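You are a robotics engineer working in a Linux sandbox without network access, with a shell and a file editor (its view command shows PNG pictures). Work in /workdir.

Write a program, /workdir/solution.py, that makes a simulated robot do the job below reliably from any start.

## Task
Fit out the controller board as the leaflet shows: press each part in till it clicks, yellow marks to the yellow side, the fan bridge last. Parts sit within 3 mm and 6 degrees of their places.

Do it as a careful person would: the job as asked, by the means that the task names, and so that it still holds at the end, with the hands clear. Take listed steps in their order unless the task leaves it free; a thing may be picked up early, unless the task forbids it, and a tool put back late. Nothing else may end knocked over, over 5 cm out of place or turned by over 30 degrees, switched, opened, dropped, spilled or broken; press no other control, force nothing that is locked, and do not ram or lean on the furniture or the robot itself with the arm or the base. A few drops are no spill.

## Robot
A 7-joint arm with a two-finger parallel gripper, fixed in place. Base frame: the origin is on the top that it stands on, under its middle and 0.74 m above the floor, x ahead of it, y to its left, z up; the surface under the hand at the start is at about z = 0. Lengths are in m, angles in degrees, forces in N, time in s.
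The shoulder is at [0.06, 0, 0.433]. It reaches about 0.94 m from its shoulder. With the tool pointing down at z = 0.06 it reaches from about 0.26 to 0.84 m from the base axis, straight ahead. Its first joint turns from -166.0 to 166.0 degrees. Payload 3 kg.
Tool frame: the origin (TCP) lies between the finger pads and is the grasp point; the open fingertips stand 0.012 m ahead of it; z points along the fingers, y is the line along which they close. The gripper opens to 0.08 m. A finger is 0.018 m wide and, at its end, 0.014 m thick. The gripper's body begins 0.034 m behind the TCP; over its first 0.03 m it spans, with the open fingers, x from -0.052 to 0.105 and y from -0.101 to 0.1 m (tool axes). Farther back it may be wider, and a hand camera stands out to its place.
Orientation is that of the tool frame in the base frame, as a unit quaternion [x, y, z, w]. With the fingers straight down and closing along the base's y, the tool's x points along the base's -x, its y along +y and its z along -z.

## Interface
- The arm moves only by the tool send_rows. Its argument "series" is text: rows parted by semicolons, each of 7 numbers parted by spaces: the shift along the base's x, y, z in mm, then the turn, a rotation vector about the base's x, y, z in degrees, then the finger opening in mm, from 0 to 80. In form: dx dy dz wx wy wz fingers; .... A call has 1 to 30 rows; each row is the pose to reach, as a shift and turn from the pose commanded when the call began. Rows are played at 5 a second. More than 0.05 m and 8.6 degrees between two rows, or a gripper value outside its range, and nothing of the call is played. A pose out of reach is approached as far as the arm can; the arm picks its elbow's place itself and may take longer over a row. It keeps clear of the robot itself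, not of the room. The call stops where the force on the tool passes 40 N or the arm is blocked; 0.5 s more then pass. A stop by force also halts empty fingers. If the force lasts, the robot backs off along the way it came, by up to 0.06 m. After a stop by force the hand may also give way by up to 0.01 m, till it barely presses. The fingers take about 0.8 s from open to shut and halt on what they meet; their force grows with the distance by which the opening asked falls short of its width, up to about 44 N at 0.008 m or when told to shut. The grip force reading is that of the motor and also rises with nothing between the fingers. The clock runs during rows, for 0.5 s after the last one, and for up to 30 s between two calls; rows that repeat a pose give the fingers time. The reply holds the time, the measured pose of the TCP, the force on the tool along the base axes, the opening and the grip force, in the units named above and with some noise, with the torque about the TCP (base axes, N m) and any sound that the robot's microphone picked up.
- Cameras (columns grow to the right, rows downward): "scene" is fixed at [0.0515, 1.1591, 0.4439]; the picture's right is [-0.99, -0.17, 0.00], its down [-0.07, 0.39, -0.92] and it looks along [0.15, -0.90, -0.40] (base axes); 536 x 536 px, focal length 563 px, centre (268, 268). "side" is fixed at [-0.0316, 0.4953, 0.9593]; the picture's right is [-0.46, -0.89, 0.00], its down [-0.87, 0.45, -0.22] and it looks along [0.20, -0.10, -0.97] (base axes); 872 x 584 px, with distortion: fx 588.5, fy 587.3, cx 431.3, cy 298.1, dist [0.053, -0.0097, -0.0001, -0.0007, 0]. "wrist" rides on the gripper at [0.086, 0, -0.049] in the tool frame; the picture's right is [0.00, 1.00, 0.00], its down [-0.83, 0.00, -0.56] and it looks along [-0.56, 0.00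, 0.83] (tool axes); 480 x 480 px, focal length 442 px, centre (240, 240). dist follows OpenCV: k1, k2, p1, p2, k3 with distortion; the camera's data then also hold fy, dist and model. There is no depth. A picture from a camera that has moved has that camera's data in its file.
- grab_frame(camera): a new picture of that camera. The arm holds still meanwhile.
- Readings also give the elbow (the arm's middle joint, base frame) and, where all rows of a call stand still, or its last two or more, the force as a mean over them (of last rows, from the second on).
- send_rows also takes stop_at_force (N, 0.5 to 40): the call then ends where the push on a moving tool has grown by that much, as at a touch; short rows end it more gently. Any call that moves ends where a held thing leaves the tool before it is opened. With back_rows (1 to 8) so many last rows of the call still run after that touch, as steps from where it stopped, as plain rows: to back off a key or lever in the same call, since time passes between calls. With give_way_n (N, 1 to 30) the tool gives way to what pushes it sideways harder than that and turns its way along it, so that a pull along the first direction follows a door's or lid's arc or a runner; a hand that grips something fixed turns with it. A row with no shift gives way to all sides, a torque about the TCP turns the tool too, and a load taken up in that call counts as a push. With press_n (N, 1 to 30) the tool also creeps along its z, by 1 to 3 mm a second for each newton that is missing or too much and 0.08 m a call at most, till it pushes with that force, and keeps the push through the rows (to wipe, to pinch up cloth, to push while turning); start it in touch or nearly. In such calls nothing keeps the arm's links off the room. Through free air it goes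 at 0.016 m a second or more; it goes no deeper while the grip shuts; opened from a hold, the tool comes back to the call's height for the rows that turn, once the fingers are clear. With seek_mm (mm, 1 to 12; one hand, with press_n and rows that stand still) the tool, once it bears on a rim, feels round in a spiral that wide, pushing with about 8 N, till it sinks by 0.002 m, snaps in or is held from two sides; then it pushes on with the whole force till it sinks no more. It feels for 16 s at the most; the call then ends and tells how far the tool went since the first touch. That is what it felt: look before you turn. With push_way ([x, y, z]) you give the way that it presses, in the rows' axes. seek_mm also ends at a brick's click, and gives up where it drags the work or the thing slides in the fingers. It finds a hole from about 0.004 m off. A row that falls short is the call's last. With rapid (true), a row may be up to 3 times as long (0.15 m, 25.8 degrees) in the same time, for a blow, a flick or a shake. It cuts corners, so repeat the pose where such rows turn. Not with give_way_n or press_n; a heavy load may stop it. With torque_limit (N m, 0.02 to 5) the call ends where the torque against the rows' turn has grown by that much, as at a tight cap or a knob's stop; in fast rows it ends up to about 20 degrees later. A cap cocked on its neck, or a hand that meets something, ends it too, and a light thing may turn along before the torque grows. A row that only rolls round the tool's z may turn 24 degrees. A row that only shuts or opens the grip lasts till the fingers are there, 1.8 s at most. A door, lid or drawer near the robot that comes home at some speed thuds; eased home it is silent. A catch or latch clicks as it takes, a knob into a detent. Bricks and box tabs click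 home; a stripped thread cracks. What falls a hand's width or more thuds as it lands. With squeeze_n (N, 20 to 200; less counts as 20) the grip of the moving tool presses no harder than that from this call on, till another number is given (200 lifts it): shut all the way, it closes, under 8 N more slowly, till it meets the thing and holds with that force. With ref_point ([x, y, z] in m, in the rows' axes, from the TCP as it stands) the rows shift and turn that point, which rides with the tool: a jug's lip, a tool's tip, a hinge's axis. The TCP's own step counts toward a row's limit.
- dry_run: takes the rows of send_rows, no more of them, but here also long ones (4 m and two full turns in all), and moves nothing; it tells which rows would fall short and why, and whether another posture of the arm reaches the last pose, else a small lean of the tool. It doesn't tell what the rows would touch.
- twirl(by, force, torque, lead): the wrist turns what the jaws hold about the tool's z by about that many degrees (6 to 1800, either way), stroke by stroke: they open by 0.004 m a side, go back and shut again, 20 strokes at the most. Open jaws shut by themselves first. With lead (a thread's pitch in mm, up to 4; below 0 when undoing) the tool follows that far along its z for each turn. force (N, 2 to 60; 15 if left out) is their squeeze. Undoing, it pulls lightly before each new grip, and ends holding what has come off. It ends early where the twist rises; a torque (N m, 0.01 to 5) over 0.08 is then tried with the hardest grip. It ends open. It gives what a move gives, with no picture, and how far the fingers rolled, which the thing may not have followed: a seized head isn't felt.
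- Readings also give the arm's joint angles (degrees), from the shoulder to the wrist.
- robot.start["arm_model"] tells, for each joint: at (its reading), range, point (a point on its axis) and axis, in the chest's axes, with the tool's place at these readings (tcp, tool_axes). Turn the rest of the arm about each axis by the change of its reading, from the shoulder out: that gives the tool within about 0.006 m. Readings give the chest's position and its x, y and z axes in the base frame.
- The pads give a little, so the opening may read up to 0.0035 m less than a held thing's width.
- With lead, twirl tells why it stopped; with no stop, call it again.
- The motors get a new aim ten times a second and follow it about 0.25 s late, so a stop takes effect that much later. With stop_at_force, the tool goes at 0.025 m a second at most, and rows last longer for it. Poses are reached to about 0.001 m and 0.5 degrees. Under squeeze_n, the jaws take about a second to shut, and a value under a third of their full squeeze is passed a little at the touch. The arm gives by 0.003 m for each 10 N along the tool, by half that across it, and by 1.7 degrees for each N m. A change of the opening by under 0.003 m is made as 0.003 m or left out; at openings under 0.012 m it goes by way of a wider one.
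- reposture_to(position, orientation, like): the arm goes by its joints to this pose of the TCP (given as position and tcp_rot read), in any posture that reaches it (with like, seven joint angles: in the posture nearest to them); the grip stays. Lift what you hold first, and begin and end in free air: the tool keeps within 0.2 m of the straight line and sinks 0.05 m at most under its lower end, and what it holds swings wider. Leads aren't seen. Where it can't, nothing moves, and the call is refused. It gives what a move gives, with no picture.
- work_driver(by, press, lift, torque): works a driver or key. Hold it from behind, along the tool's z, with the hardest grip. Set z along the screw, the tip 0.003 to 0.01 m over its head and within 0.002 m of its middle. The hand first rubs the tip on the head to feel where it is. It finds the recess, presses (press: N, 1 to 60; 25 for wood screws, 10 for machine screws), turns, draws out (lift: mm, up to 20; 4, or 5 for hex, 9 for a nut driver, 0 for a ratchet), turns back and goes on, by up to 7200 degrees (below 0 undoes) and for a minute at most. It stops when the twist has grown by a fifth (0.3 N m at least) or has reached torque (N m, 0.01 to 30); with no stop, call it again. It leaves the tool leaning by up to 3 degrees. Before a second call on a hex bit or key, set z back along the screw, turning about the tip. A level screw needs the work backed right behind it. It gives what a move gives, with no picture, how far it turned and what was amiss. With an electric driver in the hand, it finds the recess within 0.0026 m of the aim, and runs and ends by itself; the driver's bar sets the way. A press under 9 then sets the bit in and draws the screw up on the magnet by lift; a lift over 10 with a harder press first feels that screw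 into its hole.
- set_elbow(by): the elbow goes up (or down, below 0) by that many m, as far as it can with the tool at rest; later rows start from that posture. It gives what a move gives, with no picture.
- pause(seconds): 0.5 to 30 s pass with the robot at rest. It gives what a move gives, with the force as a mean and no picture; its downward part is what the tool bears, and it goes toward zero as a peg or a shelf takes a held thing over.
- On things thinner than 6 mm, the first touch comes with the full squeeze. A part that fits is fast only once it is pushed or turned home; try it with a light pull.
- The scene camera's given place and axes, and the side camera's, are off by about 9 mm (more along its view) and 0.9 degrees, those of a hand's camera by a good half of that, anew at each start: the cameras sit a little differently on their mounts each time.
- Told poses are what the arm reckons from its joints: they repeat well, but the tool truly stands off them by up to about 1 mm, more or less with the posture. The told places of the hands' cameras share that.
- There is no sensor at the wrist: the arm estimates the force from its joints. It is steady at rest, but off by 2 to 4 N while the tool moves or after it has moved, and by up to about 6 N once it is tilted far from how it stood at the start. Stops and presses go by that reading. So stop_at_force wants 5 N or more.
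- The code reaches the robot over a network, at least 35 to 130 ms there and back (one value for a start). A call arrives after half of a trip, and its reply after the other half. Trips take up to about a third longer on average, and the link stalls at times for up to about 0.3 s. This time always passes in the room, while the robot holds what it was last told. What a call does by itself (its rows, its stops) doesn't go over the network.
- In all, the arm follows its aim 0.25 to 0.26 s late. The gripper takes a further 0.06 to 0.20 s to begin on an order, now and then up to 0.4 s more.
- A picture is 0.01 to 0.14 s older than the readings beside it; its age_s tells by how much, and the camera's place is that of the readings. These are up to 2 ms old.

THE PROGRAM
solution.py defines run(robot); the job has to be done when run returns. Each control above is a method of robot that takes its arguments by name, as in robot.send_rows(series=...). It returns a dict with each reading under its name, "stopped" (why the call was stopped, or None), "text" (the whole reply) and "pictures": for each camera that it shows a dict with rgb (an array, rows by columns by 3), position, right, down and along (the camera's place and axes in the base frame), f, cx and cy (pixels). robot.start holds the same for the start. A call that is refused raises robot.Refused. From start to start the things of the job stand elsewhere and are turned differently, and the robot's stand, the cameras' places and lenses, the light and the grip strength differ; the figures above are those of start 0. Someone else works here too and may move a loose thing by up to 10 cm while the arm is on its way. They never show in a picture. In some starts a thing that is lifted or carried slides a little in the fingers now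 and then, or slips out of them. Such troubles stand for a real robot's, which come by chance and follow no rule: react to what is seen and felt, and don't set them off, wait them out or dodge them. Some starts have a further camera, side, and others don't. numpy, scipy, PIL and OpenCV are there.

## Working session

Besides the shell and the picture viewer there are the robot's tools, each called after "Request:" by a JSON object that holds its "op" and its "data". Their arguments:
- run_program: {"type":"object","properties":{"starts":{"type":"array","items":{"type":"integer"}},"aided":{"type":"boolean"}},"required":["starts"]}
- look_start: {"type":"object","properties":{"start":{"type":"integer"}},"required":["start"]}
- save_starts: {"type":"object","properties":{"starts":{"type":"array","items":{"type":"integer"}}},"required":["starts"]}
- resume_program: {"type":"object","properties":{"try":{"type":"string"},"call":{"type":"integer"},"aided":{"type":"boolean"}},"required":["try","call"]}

Start 0 reads:
time_s: 0.0
position: [0.3592, 0.2908, 0.307]
tcp_rot: [0.0, 1.0, 0.0, 0.0]
ft_force: [0.0, 0.0, 0.0]
torque: [0.0, 0.0, 0.0]
gripper_width: 0.0801
grip_force: 0.1
joint angles: [42.3, -10.7, 1.9, 151.4, 0.5, 39.3, 43.8]
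elbow: [0.0749, 0.017, 0.7589]
chest position: [0.0001, 0.0, 0.4329]
chest axes: [[1.0, 0.0004, 0.0], [-0.0004, 1.0, 0.0], [0.0, 0.0, 1.0]]
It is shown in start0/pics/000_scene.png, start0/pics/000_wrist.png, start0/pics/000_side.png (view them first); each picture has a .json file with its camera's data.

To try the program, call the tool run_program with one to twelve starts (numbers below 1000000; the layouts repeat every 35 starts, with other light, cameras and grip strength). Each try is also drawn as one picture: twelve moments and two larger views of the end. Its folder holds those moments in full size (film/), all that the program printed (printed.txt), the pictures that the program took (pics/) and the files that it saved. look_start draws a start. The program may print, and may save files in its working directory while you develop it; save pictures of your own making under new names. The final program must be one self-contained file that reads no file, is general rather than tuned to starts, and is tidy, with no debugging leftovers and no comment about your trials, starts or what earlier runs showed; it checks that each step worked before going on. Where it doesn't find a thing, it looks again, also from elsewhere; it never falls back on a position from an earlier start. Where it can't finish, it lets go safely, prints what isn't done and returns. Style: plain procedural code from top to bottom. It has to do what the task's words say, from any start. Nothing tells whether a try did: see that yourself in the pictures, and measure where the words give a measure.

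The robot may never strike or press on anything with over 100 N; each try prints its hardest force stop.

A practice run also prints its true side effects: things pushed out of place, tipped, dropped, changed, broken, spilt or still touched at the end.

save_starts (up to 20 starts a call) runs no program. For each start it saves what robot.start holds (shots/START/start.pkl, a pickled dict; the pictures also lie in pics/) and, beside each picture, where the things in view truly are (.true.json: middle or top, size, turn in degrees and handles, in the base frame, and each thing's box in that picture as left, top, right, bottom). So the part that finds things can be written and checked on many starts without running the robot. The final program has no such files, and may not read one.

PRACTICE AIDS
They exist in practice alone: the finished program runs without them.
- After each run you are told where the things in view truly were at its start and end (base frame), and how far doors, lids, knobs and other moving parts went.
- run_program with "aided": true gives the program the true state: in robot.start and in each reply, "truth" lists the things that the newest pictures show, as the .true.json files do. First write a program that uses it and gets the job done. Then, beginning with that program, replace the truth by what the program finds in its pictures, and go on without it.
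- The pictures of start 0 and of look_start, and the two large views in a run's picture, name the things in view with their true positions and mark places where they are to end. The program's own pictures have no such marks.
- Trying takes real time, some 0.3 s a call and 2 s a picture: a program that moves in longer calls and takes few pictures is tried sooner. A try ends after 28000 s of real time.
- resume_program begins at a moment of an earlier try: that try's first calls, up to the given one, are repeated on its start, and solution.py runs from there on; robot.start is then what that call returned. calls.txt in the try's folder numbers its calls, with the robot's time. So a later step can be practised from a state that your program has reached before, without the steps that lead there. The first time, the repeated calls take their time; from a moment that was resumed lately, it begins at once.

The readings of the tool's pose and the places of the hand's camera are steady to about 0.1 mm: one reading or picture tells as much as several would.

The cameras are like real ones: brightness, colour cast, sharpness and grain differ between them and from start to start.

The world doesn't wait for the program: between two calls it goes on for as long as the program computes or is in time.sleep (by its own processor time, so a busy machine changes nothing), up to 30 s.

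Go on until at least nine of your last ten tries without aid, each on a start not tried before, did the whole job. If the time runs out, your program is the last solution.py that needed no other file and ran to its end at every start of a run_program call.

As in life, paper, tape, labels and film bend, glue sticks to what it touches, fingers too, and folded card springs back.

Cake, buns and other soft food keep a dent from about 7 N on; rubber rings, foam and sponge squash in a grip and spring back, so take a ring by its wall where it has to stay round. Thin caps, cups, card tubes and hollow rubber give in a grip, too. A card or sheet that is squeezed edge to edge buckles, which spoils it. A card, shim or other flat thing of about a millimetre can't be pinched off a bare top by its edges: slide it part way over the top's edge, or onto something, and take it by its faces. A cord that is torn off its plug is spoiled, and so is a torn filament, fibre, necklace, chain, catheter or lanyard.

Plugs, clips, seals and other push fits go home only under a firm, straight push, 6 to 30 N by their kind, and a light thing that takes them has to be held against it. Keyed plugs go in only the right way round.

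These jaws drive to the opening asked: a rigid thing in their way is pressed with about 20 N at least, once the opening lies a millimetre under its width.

```bash
cd /workdir; ls -laR . | head -50; cat start0/pics/*.json; nproc; free -g
```

```text
.:
total 16
drwxr-xr-x  4 agent agent 4096 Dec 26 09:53 .
drwxr-xr-x 22 root  root  4096 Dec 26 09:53 ..
drwxr-xr-x  2 agent agent 4096 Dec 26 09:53 pics
drwxr-xr-x  3 agent agent 4096 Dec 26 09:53 start0

./pics:
total 8
drwxr-xr-x 2 agent agent 4096 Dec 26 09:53 .
drwxr-xr-x 4 agent agent 4096 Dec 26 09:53 ..

./start0:
total 12
drwxr-xr-x 3 agent agent 4096 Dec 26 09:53 .
drwxr-xr-x 4 agent agent 4096 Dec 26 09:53 ..
drwxr-xr-x 2 agent agent 4096 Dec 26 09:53 pics

./start0/pics:
total 1340
drwxr-xr-x 2 agent agent   4096 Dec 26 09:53 .
drwxr-xr-x 3 agent agent   4096 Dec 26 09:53 ..
-rw-r--r-- 1 agent agent    199 Jan  1  1970 000_scene.json
-rw-r--r-- 1 agent agent 428985 Jan  1  1970 000_scene.png
-rw-r--r-- 1 agent agent    278 Jan  1  1970 000_side.json
-rw-r--r-- 1 agent agent 612951 Jan  1  1970 000_side.png
-rw-r--r-- 1 agent agent    194 Jan  1  1970 000_wrist.json
-rw-r--r-- 1 agent agent 307015 Jan  1  1970 000_wrist.png
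{"position": [0.0515, 1.1591, 0.4439], "right": [-0.9858, -0.1681, 0.0], "down": [-0.0669, 0.3924, -0.9173], "along": [0.1543, -0.9043, -0.3981], "f": 563.3, "cx": 268.0, "cy": 268.0, "age_s": 0.113}{"position": [-0.0316, 0.4953, 0.9593], "right": [-0.4598, -0.888, 0.0], "down": [-0.8657, 0.4483, -0.2226], "along": [0.1977, -0.1023, -0.9749], "f": 588.5, "cx": 431.3, "cy": 298.1, "fy": 587.3, "dist": [0.053, -0.0097, -0.0001, -0.0007, 0], "model": "radial", "age_s": 0.078}{"position": [0.2741, 0.2904, 0.3554], "right": [0.0014, 1.0, 0.0001], "down": [0.8265, -0.0012, 0.563], "along": [0.563, -0.0008, -0.8265], "f": 442.5, "cx": 240.0, "cy": 240.0, "age_s": 0.038}2
               total        used        free      shared  buff/cache   available
Mem:               3           0           3           0           0           3
Swap:              0           0           0
```

View /workdir/start0/pics/000_scene.png

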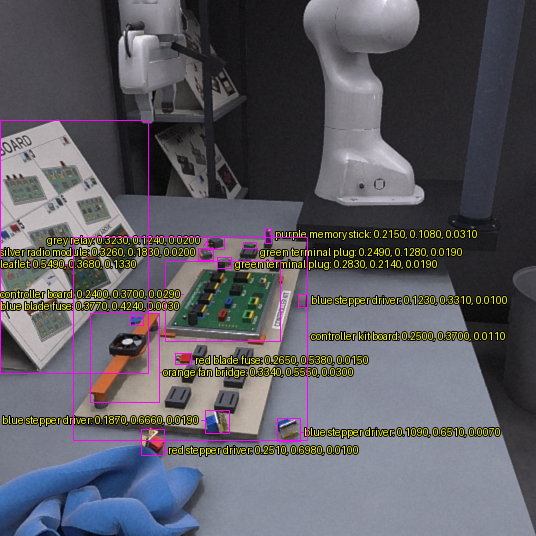

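View /workdir/start0/pics/000_wrist.png

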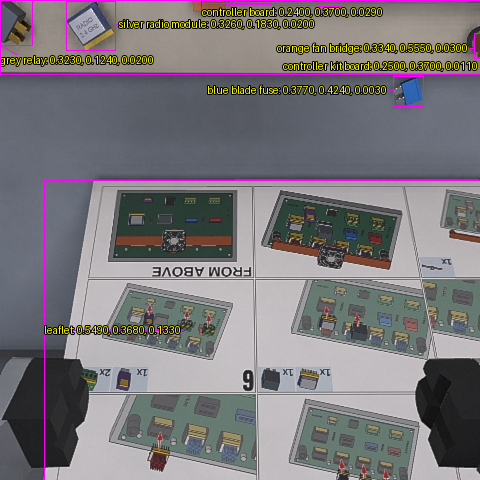

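View /workdir/start0/pics/000_side.png

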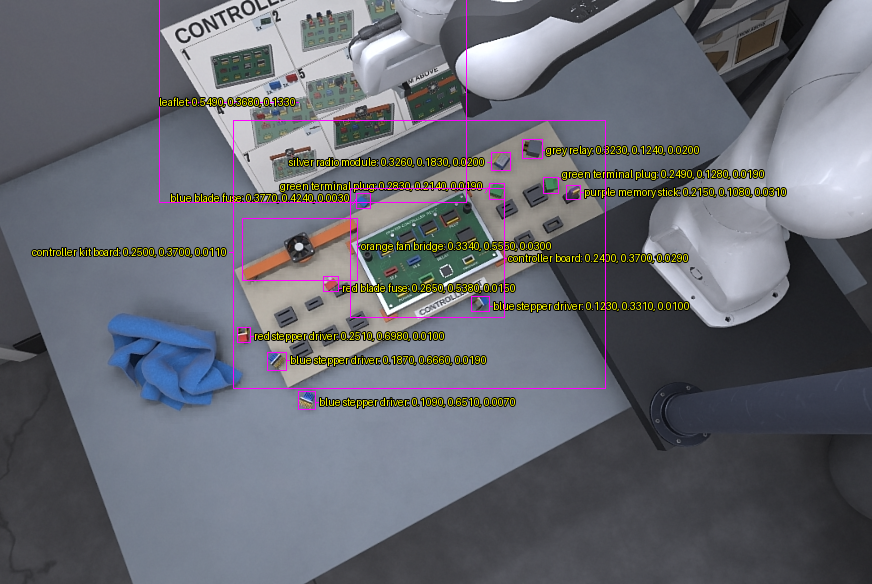

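Request:
{"op": "save_starts", "data": {"starts": [0,1,2,3,4,5,6,7,8,9,10,11,12,13,14,15,16,17,18,19]}}

```text
shots/0: start.pkl, pics/000_scene.true.json, pics/000_wrist.true.json, pics/000_side.true.json
shots/1: start.pkl, pics/000_scene.true.json, pics/000_wrist.true.json, pics/000_side.true.json
shots/2: start.pkl, pics/000_scene.true.json, pics/000_wrist.true.json, pics/000_side.true.json
shots/3: start.pkl, pics/000_scene.true.json, pics/000_wrist.true.json, pics/000_side.true.json
shots/4: start.pkl, pics/000_scene.true.json, pics/000_wrist.true.json, pics/000_side.true.json
shots/5: start.pkl, pics/000_scene.true.json, pics/000_wrist.true.json, pics/000_side.true.json
shots/6: start.pkl, pics/000_scene.true.json, pics/000_wrist.true.json, pics/000_side.true.json
shots/7: start.pkl, pics/000_scene.true.json, pics/000_wrist.true.json, pics/000_side.true.json
shots/8: start.pkl, pics/000_scene.true.json, pics/000_wrist.true.json, pics/000_side.true.json
shots/9: start.pkl, pics/000_scene.true.json, pics/000_wrist.true.json, pics/000_side.true.json
shots/10: start.pkl, pics/000_scene.true.json, pics/000_wrist.true.json, pics/000_side.true.json
shots/11: start.pkl, pics/000_scene.true.json, pics/000_wrist.true.json, pics/000_side.true.json
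shots/12: start.pkl, pics/000_scene.true.json, pics/000_wrist.true.json, pics/000_side.true.json
shots/13: start.pkl, pics/000_scene.true.json, pics/000_wrist.true.json, pics/000_side.true.json
shots/14: start.pkl, pics/000_scene.true.json, pics/000_wrist.true.json, pics/000_side.true.json
shots/15: start.pkl, pics/000_scene.true.json, pics/000_wrist.true.json, pics/000_side.true.json
shots/16: start.pkl, pics/000_scene.true.json, pics/000_wrist.true.json, pics/000_side.true.json
shots/17: start.pkl, pics/000_scene.true.json, pics/000_wrist.true.json, pics/000_side.true.json
shots/18: start.pkl, pics/000_scene.true.json, pics/000_wrist.true.json, pics/000_side.true.json
shots/19: start.pkl, pics/000_scene.true.json, pics/000_wrist.true.json, pics/000_side.true.json
```

Request:
{"op": "save_starts", "data": {"starts": [20,21,22,23,24,25,26,27,28,29,30,31,32,33,34]}}

```text
shots/20: start.pkl, pics/000_scene.true.json, pics/000_wrist.true.json, pics/000_side.true.json
shots/21: start.pkl, pics/000_scene.true.json, pics/000_wrist.true.json, pics/000_side.true.json
shots/22: start.pkl, pics/000_scene.true.json, pics/000_wrist.true.json, pics/000_side.true.json
shots/23: start.pkl, pics/000_scene.true.json, pics/000_wrist.true.json, pics/000_side.true.json
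shots/24: start.pkl, pics/000_scene.true.json, pics/000_wrist.true.json, pics/000_side.true.json
shots/25: start.pkl, pics/000_scene.true.json, pics/000_wrist.true.json, pics/000_side.true.json
shots/26: start.pkl, pics/000_scene.true.json, pics/000_wrist.true.json, pics/000_side.true.json
shots/27: start.pkl, pics/000_scene.true.json, pics/000_wrist.true.json, pics/000_side.true.json
shots/28: start.pkl, pics/000_scene.true.json, pics/000_wrist.true.json, pics/000_side.true.json
shots/29: start.pkl, pics/000_scene.true.json, pics/000_wrist.true.json, pics/000_side.true.json
shots/30: start.pkl, pics/000_scene.true.json, pics/000_wrist.true.json, pics/000_side.true.json
shots/31: start.pkl, pics/000_scene.true.json, pics/000_wrist.true.json, pics/000_side.true.json
shots/32: start.pkl, pics/000_scene.true.json, pics/000_wrist.true.json, pics/000_side.true.json
shots/33: start.pkl, pics/000_scene.true.json, pics/000_wrist.true.json, pics/000_side.true.json
shots/34: start.pkl, pics/000_scene.true.json, pics/000_wrist.true.json, pics/000_side.true.json
```

```bash
cd /workdir; ls shots/0 shots/0/pics; python3 -c "
import json
d=json.load(open('shots/0/pics/000_side.true.json'))
for t in (d if isinstance(d,list) else d.get('things',d)): print(t)
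"; python3 -c "
import pickle
d=pickle.load(open('shots/0/start.pkl','rb'))
for k,v in d.items():
    if k!='pictures': print(k, v)
for c,p in d['pictures'].items(): print(c,{k:(v if k!='rgb' else v.shape) for k,v in p.items()})
"; python3 -V; python3 -c "import cv2, scipy, numpy; print(cv2.__version__, scipy.__version__, numpy.__version__)"; pip list 2>/dev/null
```

```text
shots/0:
pics
start.pkl

shots/0/pics:
000_scene.json
000_scene.png
000_scene.true.json
000_side.json
000_side.png
000_side.true.json
000_wrist.json
000_wrist.png
000_wrist.true.json
{'name': 'blue stepper driver', 'centre': [0.187, 0.666, 0.019], 'size': [0.02, 0.015, 0.022], 'yaw': 113.0, 'tilt': 103, 'foot_top_z': [0.009, 0.029], 'box': [267, 352, 286, 370]}
{'name': 'blue stepper driver', 'centre': [0.123, 0.331, 0.01], 'size': [0.02, 0.015, 0.022], 'yaw': -85.0, 'tilt': 105, 'foot_top_z': [-0.003, 0.022], 'box': [471, 296, 489, 311]}
{'name': 'blue stepper driver', 'centre': [0.109, 0.651, 0.007], 'size': [0.02, 0.015, 0.022], 'yaw': 40.0, 'tilt': 103, 'foot_top_z': [-0.003, 0.017], 'box': [298, 391, 315, 409]}
{'name': 'red stepper driver', 'centre': [0.251, 0.698, 0.01], 'size': [0.02, 0.015, 0.022], 'yaw': 162.0, 'tilt': 105, 'foot_top_z': [-0.003, 0.022], 'box': [237, 327, 250, 342]}
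{'name': 'red blade fuse', 'centre': [0.265, 0.538, 0.015], 'size': [0.019, 0.005, 0.02], 'yaw': -80.0, 'tilt': 90, 'foot_top_z': [0.012, 0.017], 'box': [323, 276, 338, 291]}
{'name': 'blue blade fuse', 'centre': [0.377, 0.424, 0.003], 'size': [0.019, 0.005, 0.02], 'yaw': -156.0, 'tilt': 90, 'foot_top_z': [0.0, 0.005], 'box': [356, 193, 370, 208]}
{'name': 'grey relay', 'centre': [0.323, 0.124, 0.02], 'size': [0.023, 0.016, 0.029], 'yaw': -41.0, 'tilt': 90, 'foot_top_z': [0.012, 0.028], 'box': [522, 139, 542, 158]}
{'name': 'silver radio module', 'centre': [0.326, 0.183, 0.02], 'size': [0.025, 0.022, 0.016], 'yaw': 118.0, 'tilt': 0, 'foot_top_z': [0.012, 0.028], 'box': [491, 152, 510, 170]}
{'name': 'green terminal plug', 'centre': [0.283, 0.214, 0.019], 'size': [0.021, 0.013, 0.021], 'yaw': -137.0, 'tilt': 90, 'foot_top_z': [0.012, 0.025], 'box': [489, 183, 504, 199]}
{'name': 'green terminal plug', 'centre': [0.249, 0.128, 0.019], 'size': [0.021, 0.013, 0.021], 'yaw': 162.0, 'tilt': 90, 'foot_top_z': [0.012, 0.025], 'box': [543, 177, 558, 193]}
{'name': 'purple memory stick', 'centre': [0.215, 0.108, 0.031], 'size': [0.017, 0.008, 0.036], 'yaw': -90.0, 'tilt': 0, 'foot_top_z': [0.014, 0.049], 'box': [566, 185, 580, 199]}
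{'name': 'orange fan bridge', 'centre': [0.334, 0.555, 0.03], 'size': [0.198, 0.046, 0.032], 'yaw': -90.0, 'tilt': 0, 'foot_top_z': [0.014, 0.046], 'box': [242, 218, 357, 280]}
{'name': 'leaflet', 'centre': [0.549, 0.368, 0.133], 'size': [0.42, 0.193, 0.265], 'yaw': -90.0, 'tilt': 0, 'foot_top_z': [0.0, 0.265], 'box': [159, -3, 466, 202]}
{'name': 'controller board', 'centre': [0.24, 0.37, 0.029], 'size': [0.216, 0.14, 0.034], 'yaw': -90.0, 'tilt': 0, 'foot_top_z': [0.012, 0.046], 'box': [350, 188, 504, 317]}
{'name': 'controller kit board', 'centre': [0.25, 0.37, 0.011], 'size': [0.6, 0.22, 0.022], 'yaw': -90.0, 'tilt': 0, 'foot_top_z': [0.0, 0.022], 'box': [233, 120, 605, 388]}
stopped None
text time_s: 0.0
position: [0.3592, 0.2908, 0.307]
tcp_rot: [0.0, 1.0, 0.0, 0.0]
ft_force: [0.0, 0.0, 0.0]
torque: [0.0, 0.0, 0.0]
gripper_width: 0.0801
grip_force: 0.1
joint angles: [42.3, -10.7, 1.9, 151.4, 0.5, 39.3, 43.8]
elbow: [0.0749, 0.017, 0.7589]
chest position: [0.0001, 0.0, 0.4329]
chest axes: [[1.0, 0.0004, 0.0], [-0.0004, 1.0, 0.0], [0.0, 0.0, 1.0]]
time_s 0.0
position [0.3592, 0.2908, 0.307]
tcp_rot [0.0, 1.0, 0.0, 0.0]
ft_force [0.0, 0.0, 0.0]
torque [0.0, 0.0, 0.0]
gripper_width 0.0801
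grip_force 0.1
joint angles [42.3, -10.7, 1.9, 151.4, 0.5, 39.3, 43.8]
elbow [0.0749, 0.017, 0.7589]
chest position [0.0001, 0.0, 0.4329]
chest axes [[1.0, 0.0004, 0.0], [-0.0004, 1.0, 0.0], [0.0, 0.0, 1.0]]
arm_model {'at': [42.35, -10.69, 1.88, 151.41, 0.52, 39.27, 43.79], 'range': [[-164.0, 164.0], [-99.0, 99.0], [-164.0, 164.0], [6.0, 174.0], [-164.0, 164.0], [-33.0, 179.0], [-209.0, 119.0]], 'point': [[0.06, 0.0, 0.0], [0.06, 0.0, 0.0], [0.0167, -0.0395, 0.3105], [0.0747, 0.0171, 0.3258], [0.2959, 0.23, 0.0808], [0.2959, 0.23, 0.0808], [0.3594, 0.2909, -0.0262]], 'axis': [[0.0, 0.0, 1.0], [-0.6736, 0.7391, 0.0], [-0.1371, -0.125, 0.9826], [-0.6971, 0.717, -0.0061], [0.4572, 0.4379, -0.7741], [-0.692, 0.7219, -0.0003], [0.0003, -0.0001, -1.0]], 'slides': [False, False, False, False, False, False, False], 'tcp': [0.3594, 0.2909, -0.1262], 'tool_axes': [[-1.0, 0.0, -0.0003], [0.0, 1.0, -0.0001], [0.0003, -0.0001, -1.0]]}
scene {'position': array([0.0515, 1.1591, 0.4439]), 'right': array([-0.9858, -0.1681,  0.    ]), 'down': array([-0.0669,  0.3924, -0.9173]), 'along': array([ 0.1543, -0.9043, -0.3981]), 'f': 563.3, 'cx': 268.0, 'cy': 268.0, 'age_s': 0.113, 'rgb': (536, 536, 3)}
wrist {'position': array([0.2741, 0.2904, 0.3554]), 'right': array([1.4e-03, 1.0e+00, 1.0e-04]), 'down': array([ 0.8265, -0.0012,  0.563 ]), 'along': array([ 5.630e-01, -8.000e-04, -8.265e-01]), 'f': 442.5, 'cx': 240.0, 'cy': 240.0, 'age_s': 0.038, 'rgb': (480, 480, 3)}
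side {'position': array([-0.0316,  0.4953,  0.9593]), 'right': array([-0.4598, -0.888 ,  0.    ]), 'down': array([-0.8657,  0.4483, -0.2226]), 'along': array([ 0.1977, -0.1023, -0.9749]), 'f': 588.5, 'cx': 431.3, 'cy': 298.1, 'fy': 587.3, 'dist': array([ 0.053 , -0.0097, -0.0001, -0.0007,  0.    ]), 'model': 'radial', 'age_s': 0.078, 'rgb': (584, 872, 3)}
Python 3.13.15
4.12.0 1.16.1 2.3.5
```

```bash
cd /workdir; cat > /workdir/lst.py <<'E'
import json,sys,glob
for s in range(35):
    seen={}
    for c in ('side','scene','wrist'):
        try: d=json.load(open(f'shots/{s}/pics/000_{c}.true.json'))
        except Exception as e: continue
        for t in (d if isinstance(d,list) else d.get('things',d)):
            seen[(t['name'],tuple(t['centre']))]=t
    print('---',s, len(seen))
    for k,t in seen.items():
        print('  ',t['name'],t['centre'],t['size'],t['yaw'],t['tilt'],t['foot_top_z'], {k:v for k,v in t.items() if k not in('name','centre','size','yaw','tilt','foot_top_z','box')} or '')
E
python3 lst.py > all.txt; head -130 all.txt; grep -E "controller board|leaflet" all.txt
```

```text
--- 0 15
   blue stepper driver [0.187, 0.666, 0.019] [0.02, 0.015, 0.022] 113.0 103 [0.009, 0.029] 
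   blue stepper driver [0.123, 0.331, 0.01] [0.02, 0.015, 0.022] -85.0 105 [-0.003, 0.022] 
   blue stepper driver [0.109, 0.651, 0.007] [0.02, 0.015, 0.022] 40.0 103 [-0.003, 0.017] 
   red stepper driver [0.251, 0.698, 0.01] [0.02, 0.015, 0.022] 162.0 105 [-0.003, 0.022] 
   red blade fuse [0.265, 0.538, 0.015] [0.019, 0.005, 0.02] -80.0 90 [0.012, 0.017] 
   blue blade fuse [0.377, 0.424, 0.003] [0.019, 0.005, 0.02] -156.0 90 [0.0, 0.005] 
   grey relay [0.323, 0.124, 0.02] [0.023, 0.016, 0.029] -41.0 90 [0.012, 0.028] 
   silver radio module [0.326, 0.183, 0.02] [0.025, 0.022, 0.016] 118.0 0 [0.012, 0.028] 
   green terminal plug [0.283, 0.214, 0.019] [0.021, 0.013, 0.021] -137.0 90 [0.012, 0.025] 
   green terminal plug [0.249, 0.128, 0.019] [0.021, 0.013, 0.021] 162.0 90 [0.012, 0.025] 
   purple memory stick [0.215, 0.108, 0.031] [0.017, 0.008, 0.036] -90.0 0 [0.014, 0.049] 
   orange fan bridge [0.334, 0.555, 0.03] [0.198, 0.046, 0.032] -90.0 0 [0.014, 0.046] 
   leaflet [0.549, 0.368, 0.133] [0.42, 0.193, 0.265] -90.0 0 [0.0, 0.265] 
   controller board [0.24, 0.37, 0.029] [0.216, 0.14, 0.034] -90.0 0 [0.012, 0.046] 
   controller kit board [0.25, 0.37, 0.011] [0.6, 0.22, 0.022] -90.0 0 [0.0, 0.022] 
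--- 1 14
   blue stepper driver [0.603, 0.523, 0.019] [0.02, 0.015, 0.022] 56.0 103 [0.009, 0.029] 
   blue stepper driver [0.568, 0.422, 0.019] [0.02, 0.015, 0.022] 168.0 102 [0.01, 0.029] 
   blue stepper driver [0.384, 0.323, 0.019] [0.02, 0.015, 0.022] 28.0 103 [0.009, 0.029] 
   red stepper driver [0.42, 0.361, 0.019] [0.02, 0.015, 0.022] -63.0 103 [0.009, 0.029] 
   red blade fuse [0.735, 0.326, 0.003] [0.019, 0.005, 0.02] -114.0 90 [0.0, 0.005] 
   blue blade fuse [0.597, 0.198, 0.003] [0.019, 0.005, 0.02] -63.0 90 [0.0, 0.005] 
   grey relay [0.408, 0.065, 0.02] [0.023, 0.016, 0.029] 12.0 90 [0.012, 0.028] 
   silver radio module [0.375, 0.107, 0.02] [0.025, 0.022, 0.016] -109.0 0 [0.012, 0.028] 
   green terminal plug [0.337, 0.077, 0.019] [0.021, 0.013, 0.021] 177.0 90 [0.012, 0.025] 
   green terminal plug [0.284, 0.042, 0.019] [0.021, 0.013, 0.021] -3.0 90 [0.012, 0.025] 
   purple memory stick [0.264, 0.101, 0.031] [0.017, 0.008, 0.036] -135.0 0 [0.014, 0.049] 
   orange fan bridge [0.664, 0.333, 0.03] [0.198, 0.046, 0.032] -135.0 0 [0.014, 0.046] 
   controller board [0.467, 0.269, 0.029] [0.216, 0.14, 0.034] -135.0 0 [0.012, 0.046] 
   controller kit board [0.474, 0.262, 0.011] [0.6, 0.22, 0.022] -135.0 0 [0.0, 0.022] 
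--- 2 15
   blue stepper driver [0.13, 0.626, 0.011] [0.02, 0.015, 0.022] 140.0 180 [0.0, 0.022] 
   blue stepper driver [0.142, 0.419, 0.019] [0.02, 0.015, 0.022] 153.0 103 [0.009, 0.029] 
   blue stepper driver [0.147, 0.694, 0.019] [0.02, 0.015, 0.022] -62.0 103 [0.009, 0.029] 
   red stepper driver [0.337, 0.781, 0.008] [0.02, 0.015, 0.022] -175.0 92 [0.0, 0.016] 
   red blade fuse [0.381, 0.534, 0.003] [0.019, 0.005, 0.02] -51.0 90 [0.0, 0.005] 
   blue blade fuse [0.286, 0.67, 0.015] [0.019, 0.005, 0.02] 25.0 90 [0.012, 0.017] 
   grey relay [0.245, 0.315, 0.03] [0.023, 0.016, 0.029] -90.0 0 [0.015, 0.044] 
   silver radio module [0.287, 0.274, 0.02] [0.025, 0.022, 0.016] 107.0 0 [0.012, 0.028] 
   green terminal plug [0.322, 0.207, 0.019] [0.021, 0.013, 0.021] 60.0 90 [0.012, 0.025] 
   green terminal plug [0.303, 0.154, 0.011] [0.021, 0.013, 0.021] 150.0 90 [0.0, 0.021] 
   purple memory stick [0.215, 0.208, 0.031] [0.017, 0.008, 0.036] -90.0 0 [0.014, 0.049] 
   orange fan bridge [0.334, 0.655, 0.03] [0.198, 0.046, 0.032] -90.0 0 [0.014, 0.046] 
   controller board [0.24, 0.47, 0.029] [0.216, 0.14, 0.034] -90.0 0 [0.012, 0.046] 
   controller kit board [0.25, 0.47, 0.011] [0.6, 0.22, 0.022] -90.0 0 [0.0, 0.022] 
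   leaflet [0.533, 0.477, 0.133] [0.42, 0.193, 0.265] -93.0 0 [0.0, 0.265] 
--- 3 15
   blue stepper driver [0.559, 0.371, 0.014] [0.02, 0.015, 0.022] 21.0 62 [-0.001, 0.03] 
   blue stepper driver [0.532, 0.362, 0.01] [0.02, 0.015, 0.022] -164.0 105 [-0.003, 0.022] 
   blue stepper driver [0.716, 0.388, 0.014] [0.02, 0.015, 0.022] -135.0 64 [-0.001, 0.03] 
   red stepper driver [0.431, 0.257, 0.01] [0.02, 0.015, 0.022] -162.0 105 [-0.003, 0.022] 
   red blade fuse [0.608, 0.243, 0.015] [0.019, 0.005, 0.02] -57.0 90 [0.012, 0.017] 
   blue blade fuse [0.644, 0.262, 0.015] [0.019, 0.005, 0.02] -97.0 90 [0.012, 0.017] 
   grey relay [0.382, 0.025, 0.03] [0.023, 0.016, 0.029] 36.0 0 [0.015, 0.044] 
   silver radio module [0.319, -0.057, 0.02] [0.025, 0.022, 0.016] -73.0 0 [0.012, 0.028] 
   green terminal plug [0.403, -0.001, 0.019] [0.021, 0.013, 0.021] 77.0 90 [0.012, 0.025] 
   green terminal plug [0.315, 0.053, 0.026] [0.021, 0.013, 0.021] -135.0 0 [0.015, 0.036] 
   purple memory stick [0.299, -0.005, 0.031] [0.017, 0.008, 0.036] -135.0 0 [0.014, 0.049] 
   orange fan bridge [0.699, 0.227, 0.03] [0.198, 0.046, 0.032] -135.0 0 [0.014, 0.046] 
   controller board [0.502, 0.163, 0.029] [0.216, 0.14, 0.034] -135.0 0 [0.012, 0.046] 
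   controller kit board [0.509, 0.155, 0.011] [0.6, 0.22, 0.022] -135.0 0 [0.0, 0.022] 
   leaflet [0.735, -0.027, 0.133] [0.42, 0.193, 0.265] -128.0 0 [0.0, 0.265] 
--- 4 12
   blue stepper driver [0.102, 0.766, 0.019] [0.02, 0.015, 0.022] 116.0 103 [0.009, 0.029] 
   blue stepper driver [0.096, 0.626, 0.019] [0.02, 0.015, 0.022] 30.0 103 [0.009, 0.029] 
   blue stepper driver [0.073, 0.713, 0.011] [0.02, 0.015, 0.022] -87.0 180 [0.0, 0.022] 
   red stepper driver [0.17, 0.672, 0.019] [0.02, 0.015, 0.022] -60.0 103 [0.009, 0.029] 
   red blade fuse [0.208, 0.747, 0.015] [0.019, 0.005, 0.02] -42.0 90 [0.012, 0.017] 
   blue blade fuse [0.297, 0.566, 0.015] [0.019, 0.005, 0.02] -105.0 90 [0.012, 0.017] 
   grey relay [0.255, 0.246, 0.02] [0.023, 0.016, 0.029] 152.0 90 [0.012, 0.028] 
   silver radio module [0.258, 0.34, 0.02] [0.025, 0.022, 0.016] -173.0 0 [0.012, 0.028] 
   green terminal plug [0.202, 0.264, 0.019] [0.021, 0.013, 0.021] -55.0 90 [0.012, 0.025] 
   green terminal plug [0.245, 0.288, 0.019] [0.021, 0.013, 0.021] -80.0 90 [0.012, 0.025] 
   purple memory stick [0.165, 0.258, 0.031] [0.017, 0.008, 0.036] -90.0 0 [0.014, 0.049] 
   orange fan bridge [0.272, 0.744, 0.022] [0.198, 0.046, 0.032] 98.0 4 [0.0, 0.045] 
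--- 5 14
   blue stepper driver [0.615, 0.54, 0.019] [0.02, 0.015, 0.022] -31.0 103 [0.009, 0.029] 
   blue stepper driver [0.612, 0.452, 0.019] [0.02, 0.015, 0.022] 105.0 103 [0.009, 0.029] 
   blue stepper driver [0.667, 0.51, 0.007] [0.02, 0.015, 0.022] -45.0 102 [-0.003, 0.017] 
   red stepper driver [0.44, 0.393, 0.011] [0.02, 0.015, 0.022] 132.0 180 [0.0, 0.022] 
   red blade fuse [0.611, 0.357, 0.015] [0.019, 0.005, 0.02] 61.0 90 [0.012, 0.017] 
   blue blade fuse [0.583, 0.336, 0.015] [0.019, 0.005, 0.02] 143.0 90 [0.012, 0.017] 
   grey relay [0.393, 0.115, 0.02] [0.023, 0.016, 0.029] -17.0 90 [0.012, 0.028] 
   silver radio module [0.375, 0.045, 0.02] [0.025, 0.022, 0.016] 51.0 0 [0.012, 0.028] 
   green terminal plug [0.276, 0.004, 0.007] [0.021, 0.013, 0.021] -93.0 90 [0.0, 0.013] 
   green terminal plug [0.339, 0.083, 0.019] [0.021, 0.013, 0.021] -59.0 90 [0.012, 0.025] 
   purple memory stick [0.264, 0.101, 0.031] [0.017, 0.008, 0.036] -135.0 0 [0.014, 0.049] 
   orange fan bridge [0.664, 0.333, 0.03] [0.198, 0.046, 0.032] -135.0 0 [0.014, 0.046] 
   controller board [0.467, 0.269, 0.029] [0.216, 0.14, 0.034] -135.0 0 [0.012, 0.046] 
   controller kit board [0.474, 0.262, 0.011] [0.6, 0.22, 0.022] -135.0 0 [0.0, 0.022] 
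--- 6 13
   blue stepper driver [0.72, 0.009, 0.019] [0.02, 0.015, 0.022] -62.0 103 [0.009, 0.029] 
   blue stepper driver [0.476, 0.031, 0.008] [0.02, 0.015, 0.022] 167.0 94 [-0.001, 0.016] 
   blue stepper driver [0.702, -0.058, 0.019] [0.02, 0.015, 0.022] 169.0 103 [0.009, 0.029] 
   red stepper driver [0.858, -0.003, 0.008] [0.02, 0.015, 0.022] 148.0 94 [-0.001, 0.016] 
   red blade fuse [0.725, -0.095, 0.025] [0.019, 0.005, 0.02] -180.0 0 [0.016, 0.035] 
   blue blade fuse [0.699, -0.117, 0.015] [0.019, 0.005, 0.02] 179.0 90 [0.012, 0.017] 
   grey relay [0.365, -0.095, 0.03] [0.023, 0.016, 0.029] -180.0 0 [0.015, 0.044] 
   silver radio module [0.32, -0.147, 0.02] [0.025, 0.022, 0.016] -125.0 0 [0.012, 0.028] 
   green terminal plug [0.255, -0.127, 0.019] [0.021, 0.013, 0.021] 114.0 90 [0.012, 0.025] 
   green terminal plug [0.272, -0.038, 0.019] [0.021, 0.013, 0.021] 146.0 90 [0.012, 0.025] 
   purple memory stick [0.258, -0.065, 0.031] [0.017, 0.008, 0.036] -180.0 0 [0.014, 0.049] 
   orange fan bridge [0.705, -0.184, 0.03] [0.198, 0.046, 0.032] 180.0 0 [0.014, 0.046] 
   controller board [0.52, -0.09, 0.029] [0.216, 0.14, 0.034] -180.0 0 [0.012, 0.046] 
--- 7 15
   blue stepper driver [0.405, -0.463, 0.019] [0.02, 0.015, 0.022] -139.0 103 [0.009, 0.029] 
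   blue stepper driver [0.359, -0.433, 0.019] [0.02, 0.015, 0.022] -96.0 103 [0.009, 0.029] 
   blue stepper driver [0.286, -0.286, 0.008] [0.02, 0.015, 0.022] 120.0 94 [-0.001, 0.016] 
   red stepper driver [0.399, -0.562, 0.019] [0.02, 0.015, 0.022] -107.0 103 [0.009, 0.029] 
   red blade fuse [0.34, -0.544, 0.025] [0.019, 0.005, 0.02] 135.0 0 [0.016, 0.035] 
   blue blade fuse [0.171, -0.504, 0.015] [0.019, 0.005, 0.02] 138.0 90 [0.012, 0.017] 
   grey relay [0.085, -0.29, 0.03] [0.023, 0.016, 0.029] 135.0 0 [0.015, 0.044] 
   silver radio module [-0.027, -0.284, 0.02] [0.025, 0.022, 0.016] -26.0 0 [0.012, 0.028] 
   green terminal plug [-0.031, -0.222, 0.019] [0.021, 0.013, 0.021] 158.0 90 [0.012, 0.025] 
   green terminal plug [0.044, -0.325, 0.019] [0.021, 0.013, 0.021] -94.0 90 [0.012, 0.025] 
   purple memory stick [0.03, -0.193, 0.031] [0.017, 0.008, 0.036] 135.0 0 [0.014, 0.049] 
   orange fan bridge [0.263, -0.593, 0.03] [0.198, 0.046, 0.032] 135.0 0 [0.014, 0.046] 
   leaflet [0.001, -0.589, 0.133] [0.42, 0.193, 0.265] 146.0 0 [0.0, 0.265] 
   controller board [0.198, -0.396, 0.029] [0.216, 0.14, 0.034] 135.0 0 [0.012, 0.046] 
   controller kit board [0.191, -0.403, 0.011] [0.6, 0.22, 0.022] 135.0 0 [0.0, 0.022] 
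--- 8 15
   blue stepper driver [0.108, 0.726, 0.019] [0.02, 0.015, 0.022] 57.0 103 [0.009, 0.029] 
   blue stepper driver [0.044, 0.591, 0.008] [0.02, 0.015, 0.022] -103.0 94 [-0.001, 0.016] 
   blue stepper driver [0.085, 0.684, 0.011] [0.02, 0.015, 0.022] -90.0 180 [0.0, 0.022] 
   red stepper driver [0.23, 0.754, 0.019] [0.02, 0.015, 0.022] 148.0 103 [0.009, 0.029] 
   red blade fuse [0.333, 0.568, 0.003] [0.019, 0.005, 0.02] 28.0 90 [0.0, 0.005] 
   blue blade fuse [0.333, 0.701, 0.003] [0.019, 0.005, 0.02] 157.0 90 [0.0, 0.005] 
   grey relay [0.255, 0.322, 0.02] [0.023, 0.016, 0.029] -159.0 90 [0.012, 0.028] 
   silver radio module [0.235, 0.251, 0.02] [0.025, 0.022, 0.016] 33.0 0 [0.012, 0.028] 
   leaflet [0.549, 0.368, 0.133] [0.42, 0.193, 0.265] -90.0 0 [0.0, 0.265] 
   controller board [0.24, 0.37, 0.029] [0.216, 0.14, 0.034] -90.0 0 [0.012, 0.046] 
   controller board [0.467, 0.269, 0.029] [0.216, 0.14, 0.034] -135.0 0 [0.012, 0.046] 
   controller board [0.24, 0.47, 0.029] [0.216, 0.14, 0.034] -90.0 0 [0.012, 0.046] 
   leaflet [0.533, 0.477, 0.133] [0.42, 0.193, 0.265] -93.0 0 [0.0, 0.265] 
   controller board [0.502, 0.163, 0.029] [0.216, 0.14, 0.034] -135.0 0 [0.012, 0.046] 
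   leaflet [0.735, -0.027, 0.133] [0.42, 0.193, 0.265] -128.0 0 [0.0, 0.265] 
   controller board [0.467, 0.269, 0.029] [0.216, 0.14, 0.034] -135.0 0 [0.012, 0.046] 
   controller board [0.52, -0.09, 0.029] [0.216, 0.14, 0.034] -180.0 0 [0.012, 0.046] 
   leaflet [0.001, -0.589, 0.133] [0.42, 0.193, 0.265] 146.0 0 [0.0, 0.265] 
   controller board [0.198, -0.396, 0.029] [0.216, 0.14, 0.034] 135.0 0 [0.012, 0.046] 
   controller board [0.19, 0.52, 0.029] [0.216, 0.14, 0.034] -90.0 0 [0.012, 0.046] 
   leaflet [0.471, 0.537, 0.133] [0.42, 0.193, 0.265] -89.0 0 [0.0, 0.265] 
   leaflet [0.548, -0.108, 0.133] [0.42, 0.193, 0.265] -128.0 0 [0.0, 0.265] 
   controller board [0.431, 0.163, 0.029] [0.216, 0.14, 0.034] -135.0 0 [0.012, 0.046] 
   controller board [0.431, 0.233, 0.029] [0.216, 0.14, 0.034] -135.0 0 [0.012, 0.046] 
   controller board [0.24, 0.47, 0.029] [0.216, 0.14, 0.034] -90.0 0 [0.012, 0.046] 
   leaflet [0.532, 0.399, 0.133] [0.42, 0.193, 0.265] -85.0 0 [0.0, 0.265] 
   controller board [0.24, 0.47, 0.029] [0.216, 0.14, 0.034] -90.0 0 [0.012, 0.046] 
   leaflet [0.521, 0.517, 0.133] [0.42, 0.193, 0.265] -92.0 0 [0.0, 0.265] 
   controller board [0.24, 0.47, 0.029] [0.216, 0.14, 0.034] -90.0 0 [0.012, 0.046] 
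   leaflet [0.519, 0.407, 0.133] [0.42, 0.193, 0.265] -82.0 0 [0.0, 0.265] 
   leaflet [0.523, 0.444, 0.133] [0.42, 0.193, 0.265] -101.0 0 [0.0, 0.265] 
   controller board [0.24, 0.47, 0.029] [0.216, 0.14, 0.034] -90.0 0 [0.012, 0.046] 
   leaflet [0.709, -0.065, 0.133] [0.42, 0.193, 0.265] -141.0 0 [0.0, 0.265] 
   controller board [0.502, 0.163, 0.029] [0.216, 0.14, 0.034] -135.0 0 [0.012, 0.046] 
   controller board [0.24, 0.47, 0.029] [0.216, 0.14, 0.034] -90.0 0 [0.012, 0.046] 
   leaflet [0.496, 0.512, 0.133] [0.42, 0.193, 0.265] -85.0 0 [0.0, 0.265] 
   controller board [0.19, 0.42, 0.029] [0.216, 0.14, 0.034] -90.0 0 [0.012, 0.046] 
   leaflet [0.454, -0.492, 0.133] [0.42, 0.193, 0.265] 173.0 0 [0.0, 0.265] 
   controller board [0.42, -0.19, 0.029] [0.216, 0.14, 0.034] 180.0 0 [0.012, 0.046] 
   controller board [0.502, 0.163, 0.029] [0.216, 0.14, 0.034] -135.0 0 [0.012, 0.046] 
   controller board [0.537, 0.198, 0.029] [0.216, 0.14, 0.034] -135.0 0 [0.012, 0.046] 
   leaflet [0.753, -0.012, 0.133] [0.42, 0.193, 0.265] -134.0 0 [0.0, 0.265] 
   controller board [0.467, 0.127, 0.029] [0.216, 0.14, 0.034] -135.0 0 [0.012, 0.046] 
   controller board [0.42, -0.24, 0.029] [0.216, 0.14, 0.034] -180.0 0 [0.012, 0.046] 
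   controller board [0.24, 0.47, 0.029] [0.216, 0.14, 0.034] -90.0 0 [0.012, 0.046] 
   leaflet [0.525, 0.512, 0.133] [0.42, 0.193, 0.265] -88.0 0 [0.0, 0.265] 
   controller board [0.19, 0.52, 0.029] [0.216, 0.14, 0.034] -90.0 0 [0.012, 0.046] 
   leaflet [0.477, 0.429, 0.133] [0.42, 0.193, 0.265] -87.0 0 [0.0, 0.265] 
   controller board [0.304, -0.431, 0.029] [0.216, 0.14, 0.034] 135.0 0 [0.012, 0.046] 
   controller board [0.502, 0.233, 0.029] [0.216, 0.14, 0.034] -135.0 0 [0.012, 0.046] 
   leaflet [0.731, 0.038, 0.133] [0.42, 0.193, 0.265] -130.0 0 [0.0, 0.265] 
   controller board [0.502, 0.233, 0.029] [0.216, 0.14, 0.034] -135.0 0 [0.012, 0.046] 
   controller board [0.19, 0.52, 0.029] [0.216, 0.14, 0.034] -90.0 0 [0.012, 0.046] 
   controller board [0.502, 0.233, 0.029] [0.216, 0.14, 0.034] -135.0 0 [0.012, 0.046] 
   leaflet [0.681, 0.003, 0.133] [0.42, 0.193, 0.265] -136.0 0 [0.0, 0.265] 
```

```bash
cd /workdir; python3 -c "
import cv2,numpy as np
for g in range(3):
  ims=[cv2.resize(cv2.imread(f'shots/{s}/pics/000_side.png'),(654,438),interpolation=cv2.INTER_AREA) for s in range(g*12,min(35,g*12+12))]
  while len(ims)<12: ims.append(ims[0]*0)
  cv2.imwrite(f'pics/side{g}.png',np.vstack([np.hstack(ims[i*3:i*3+3]) for i in range(4)]))
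"
```

```text
(no output)
```

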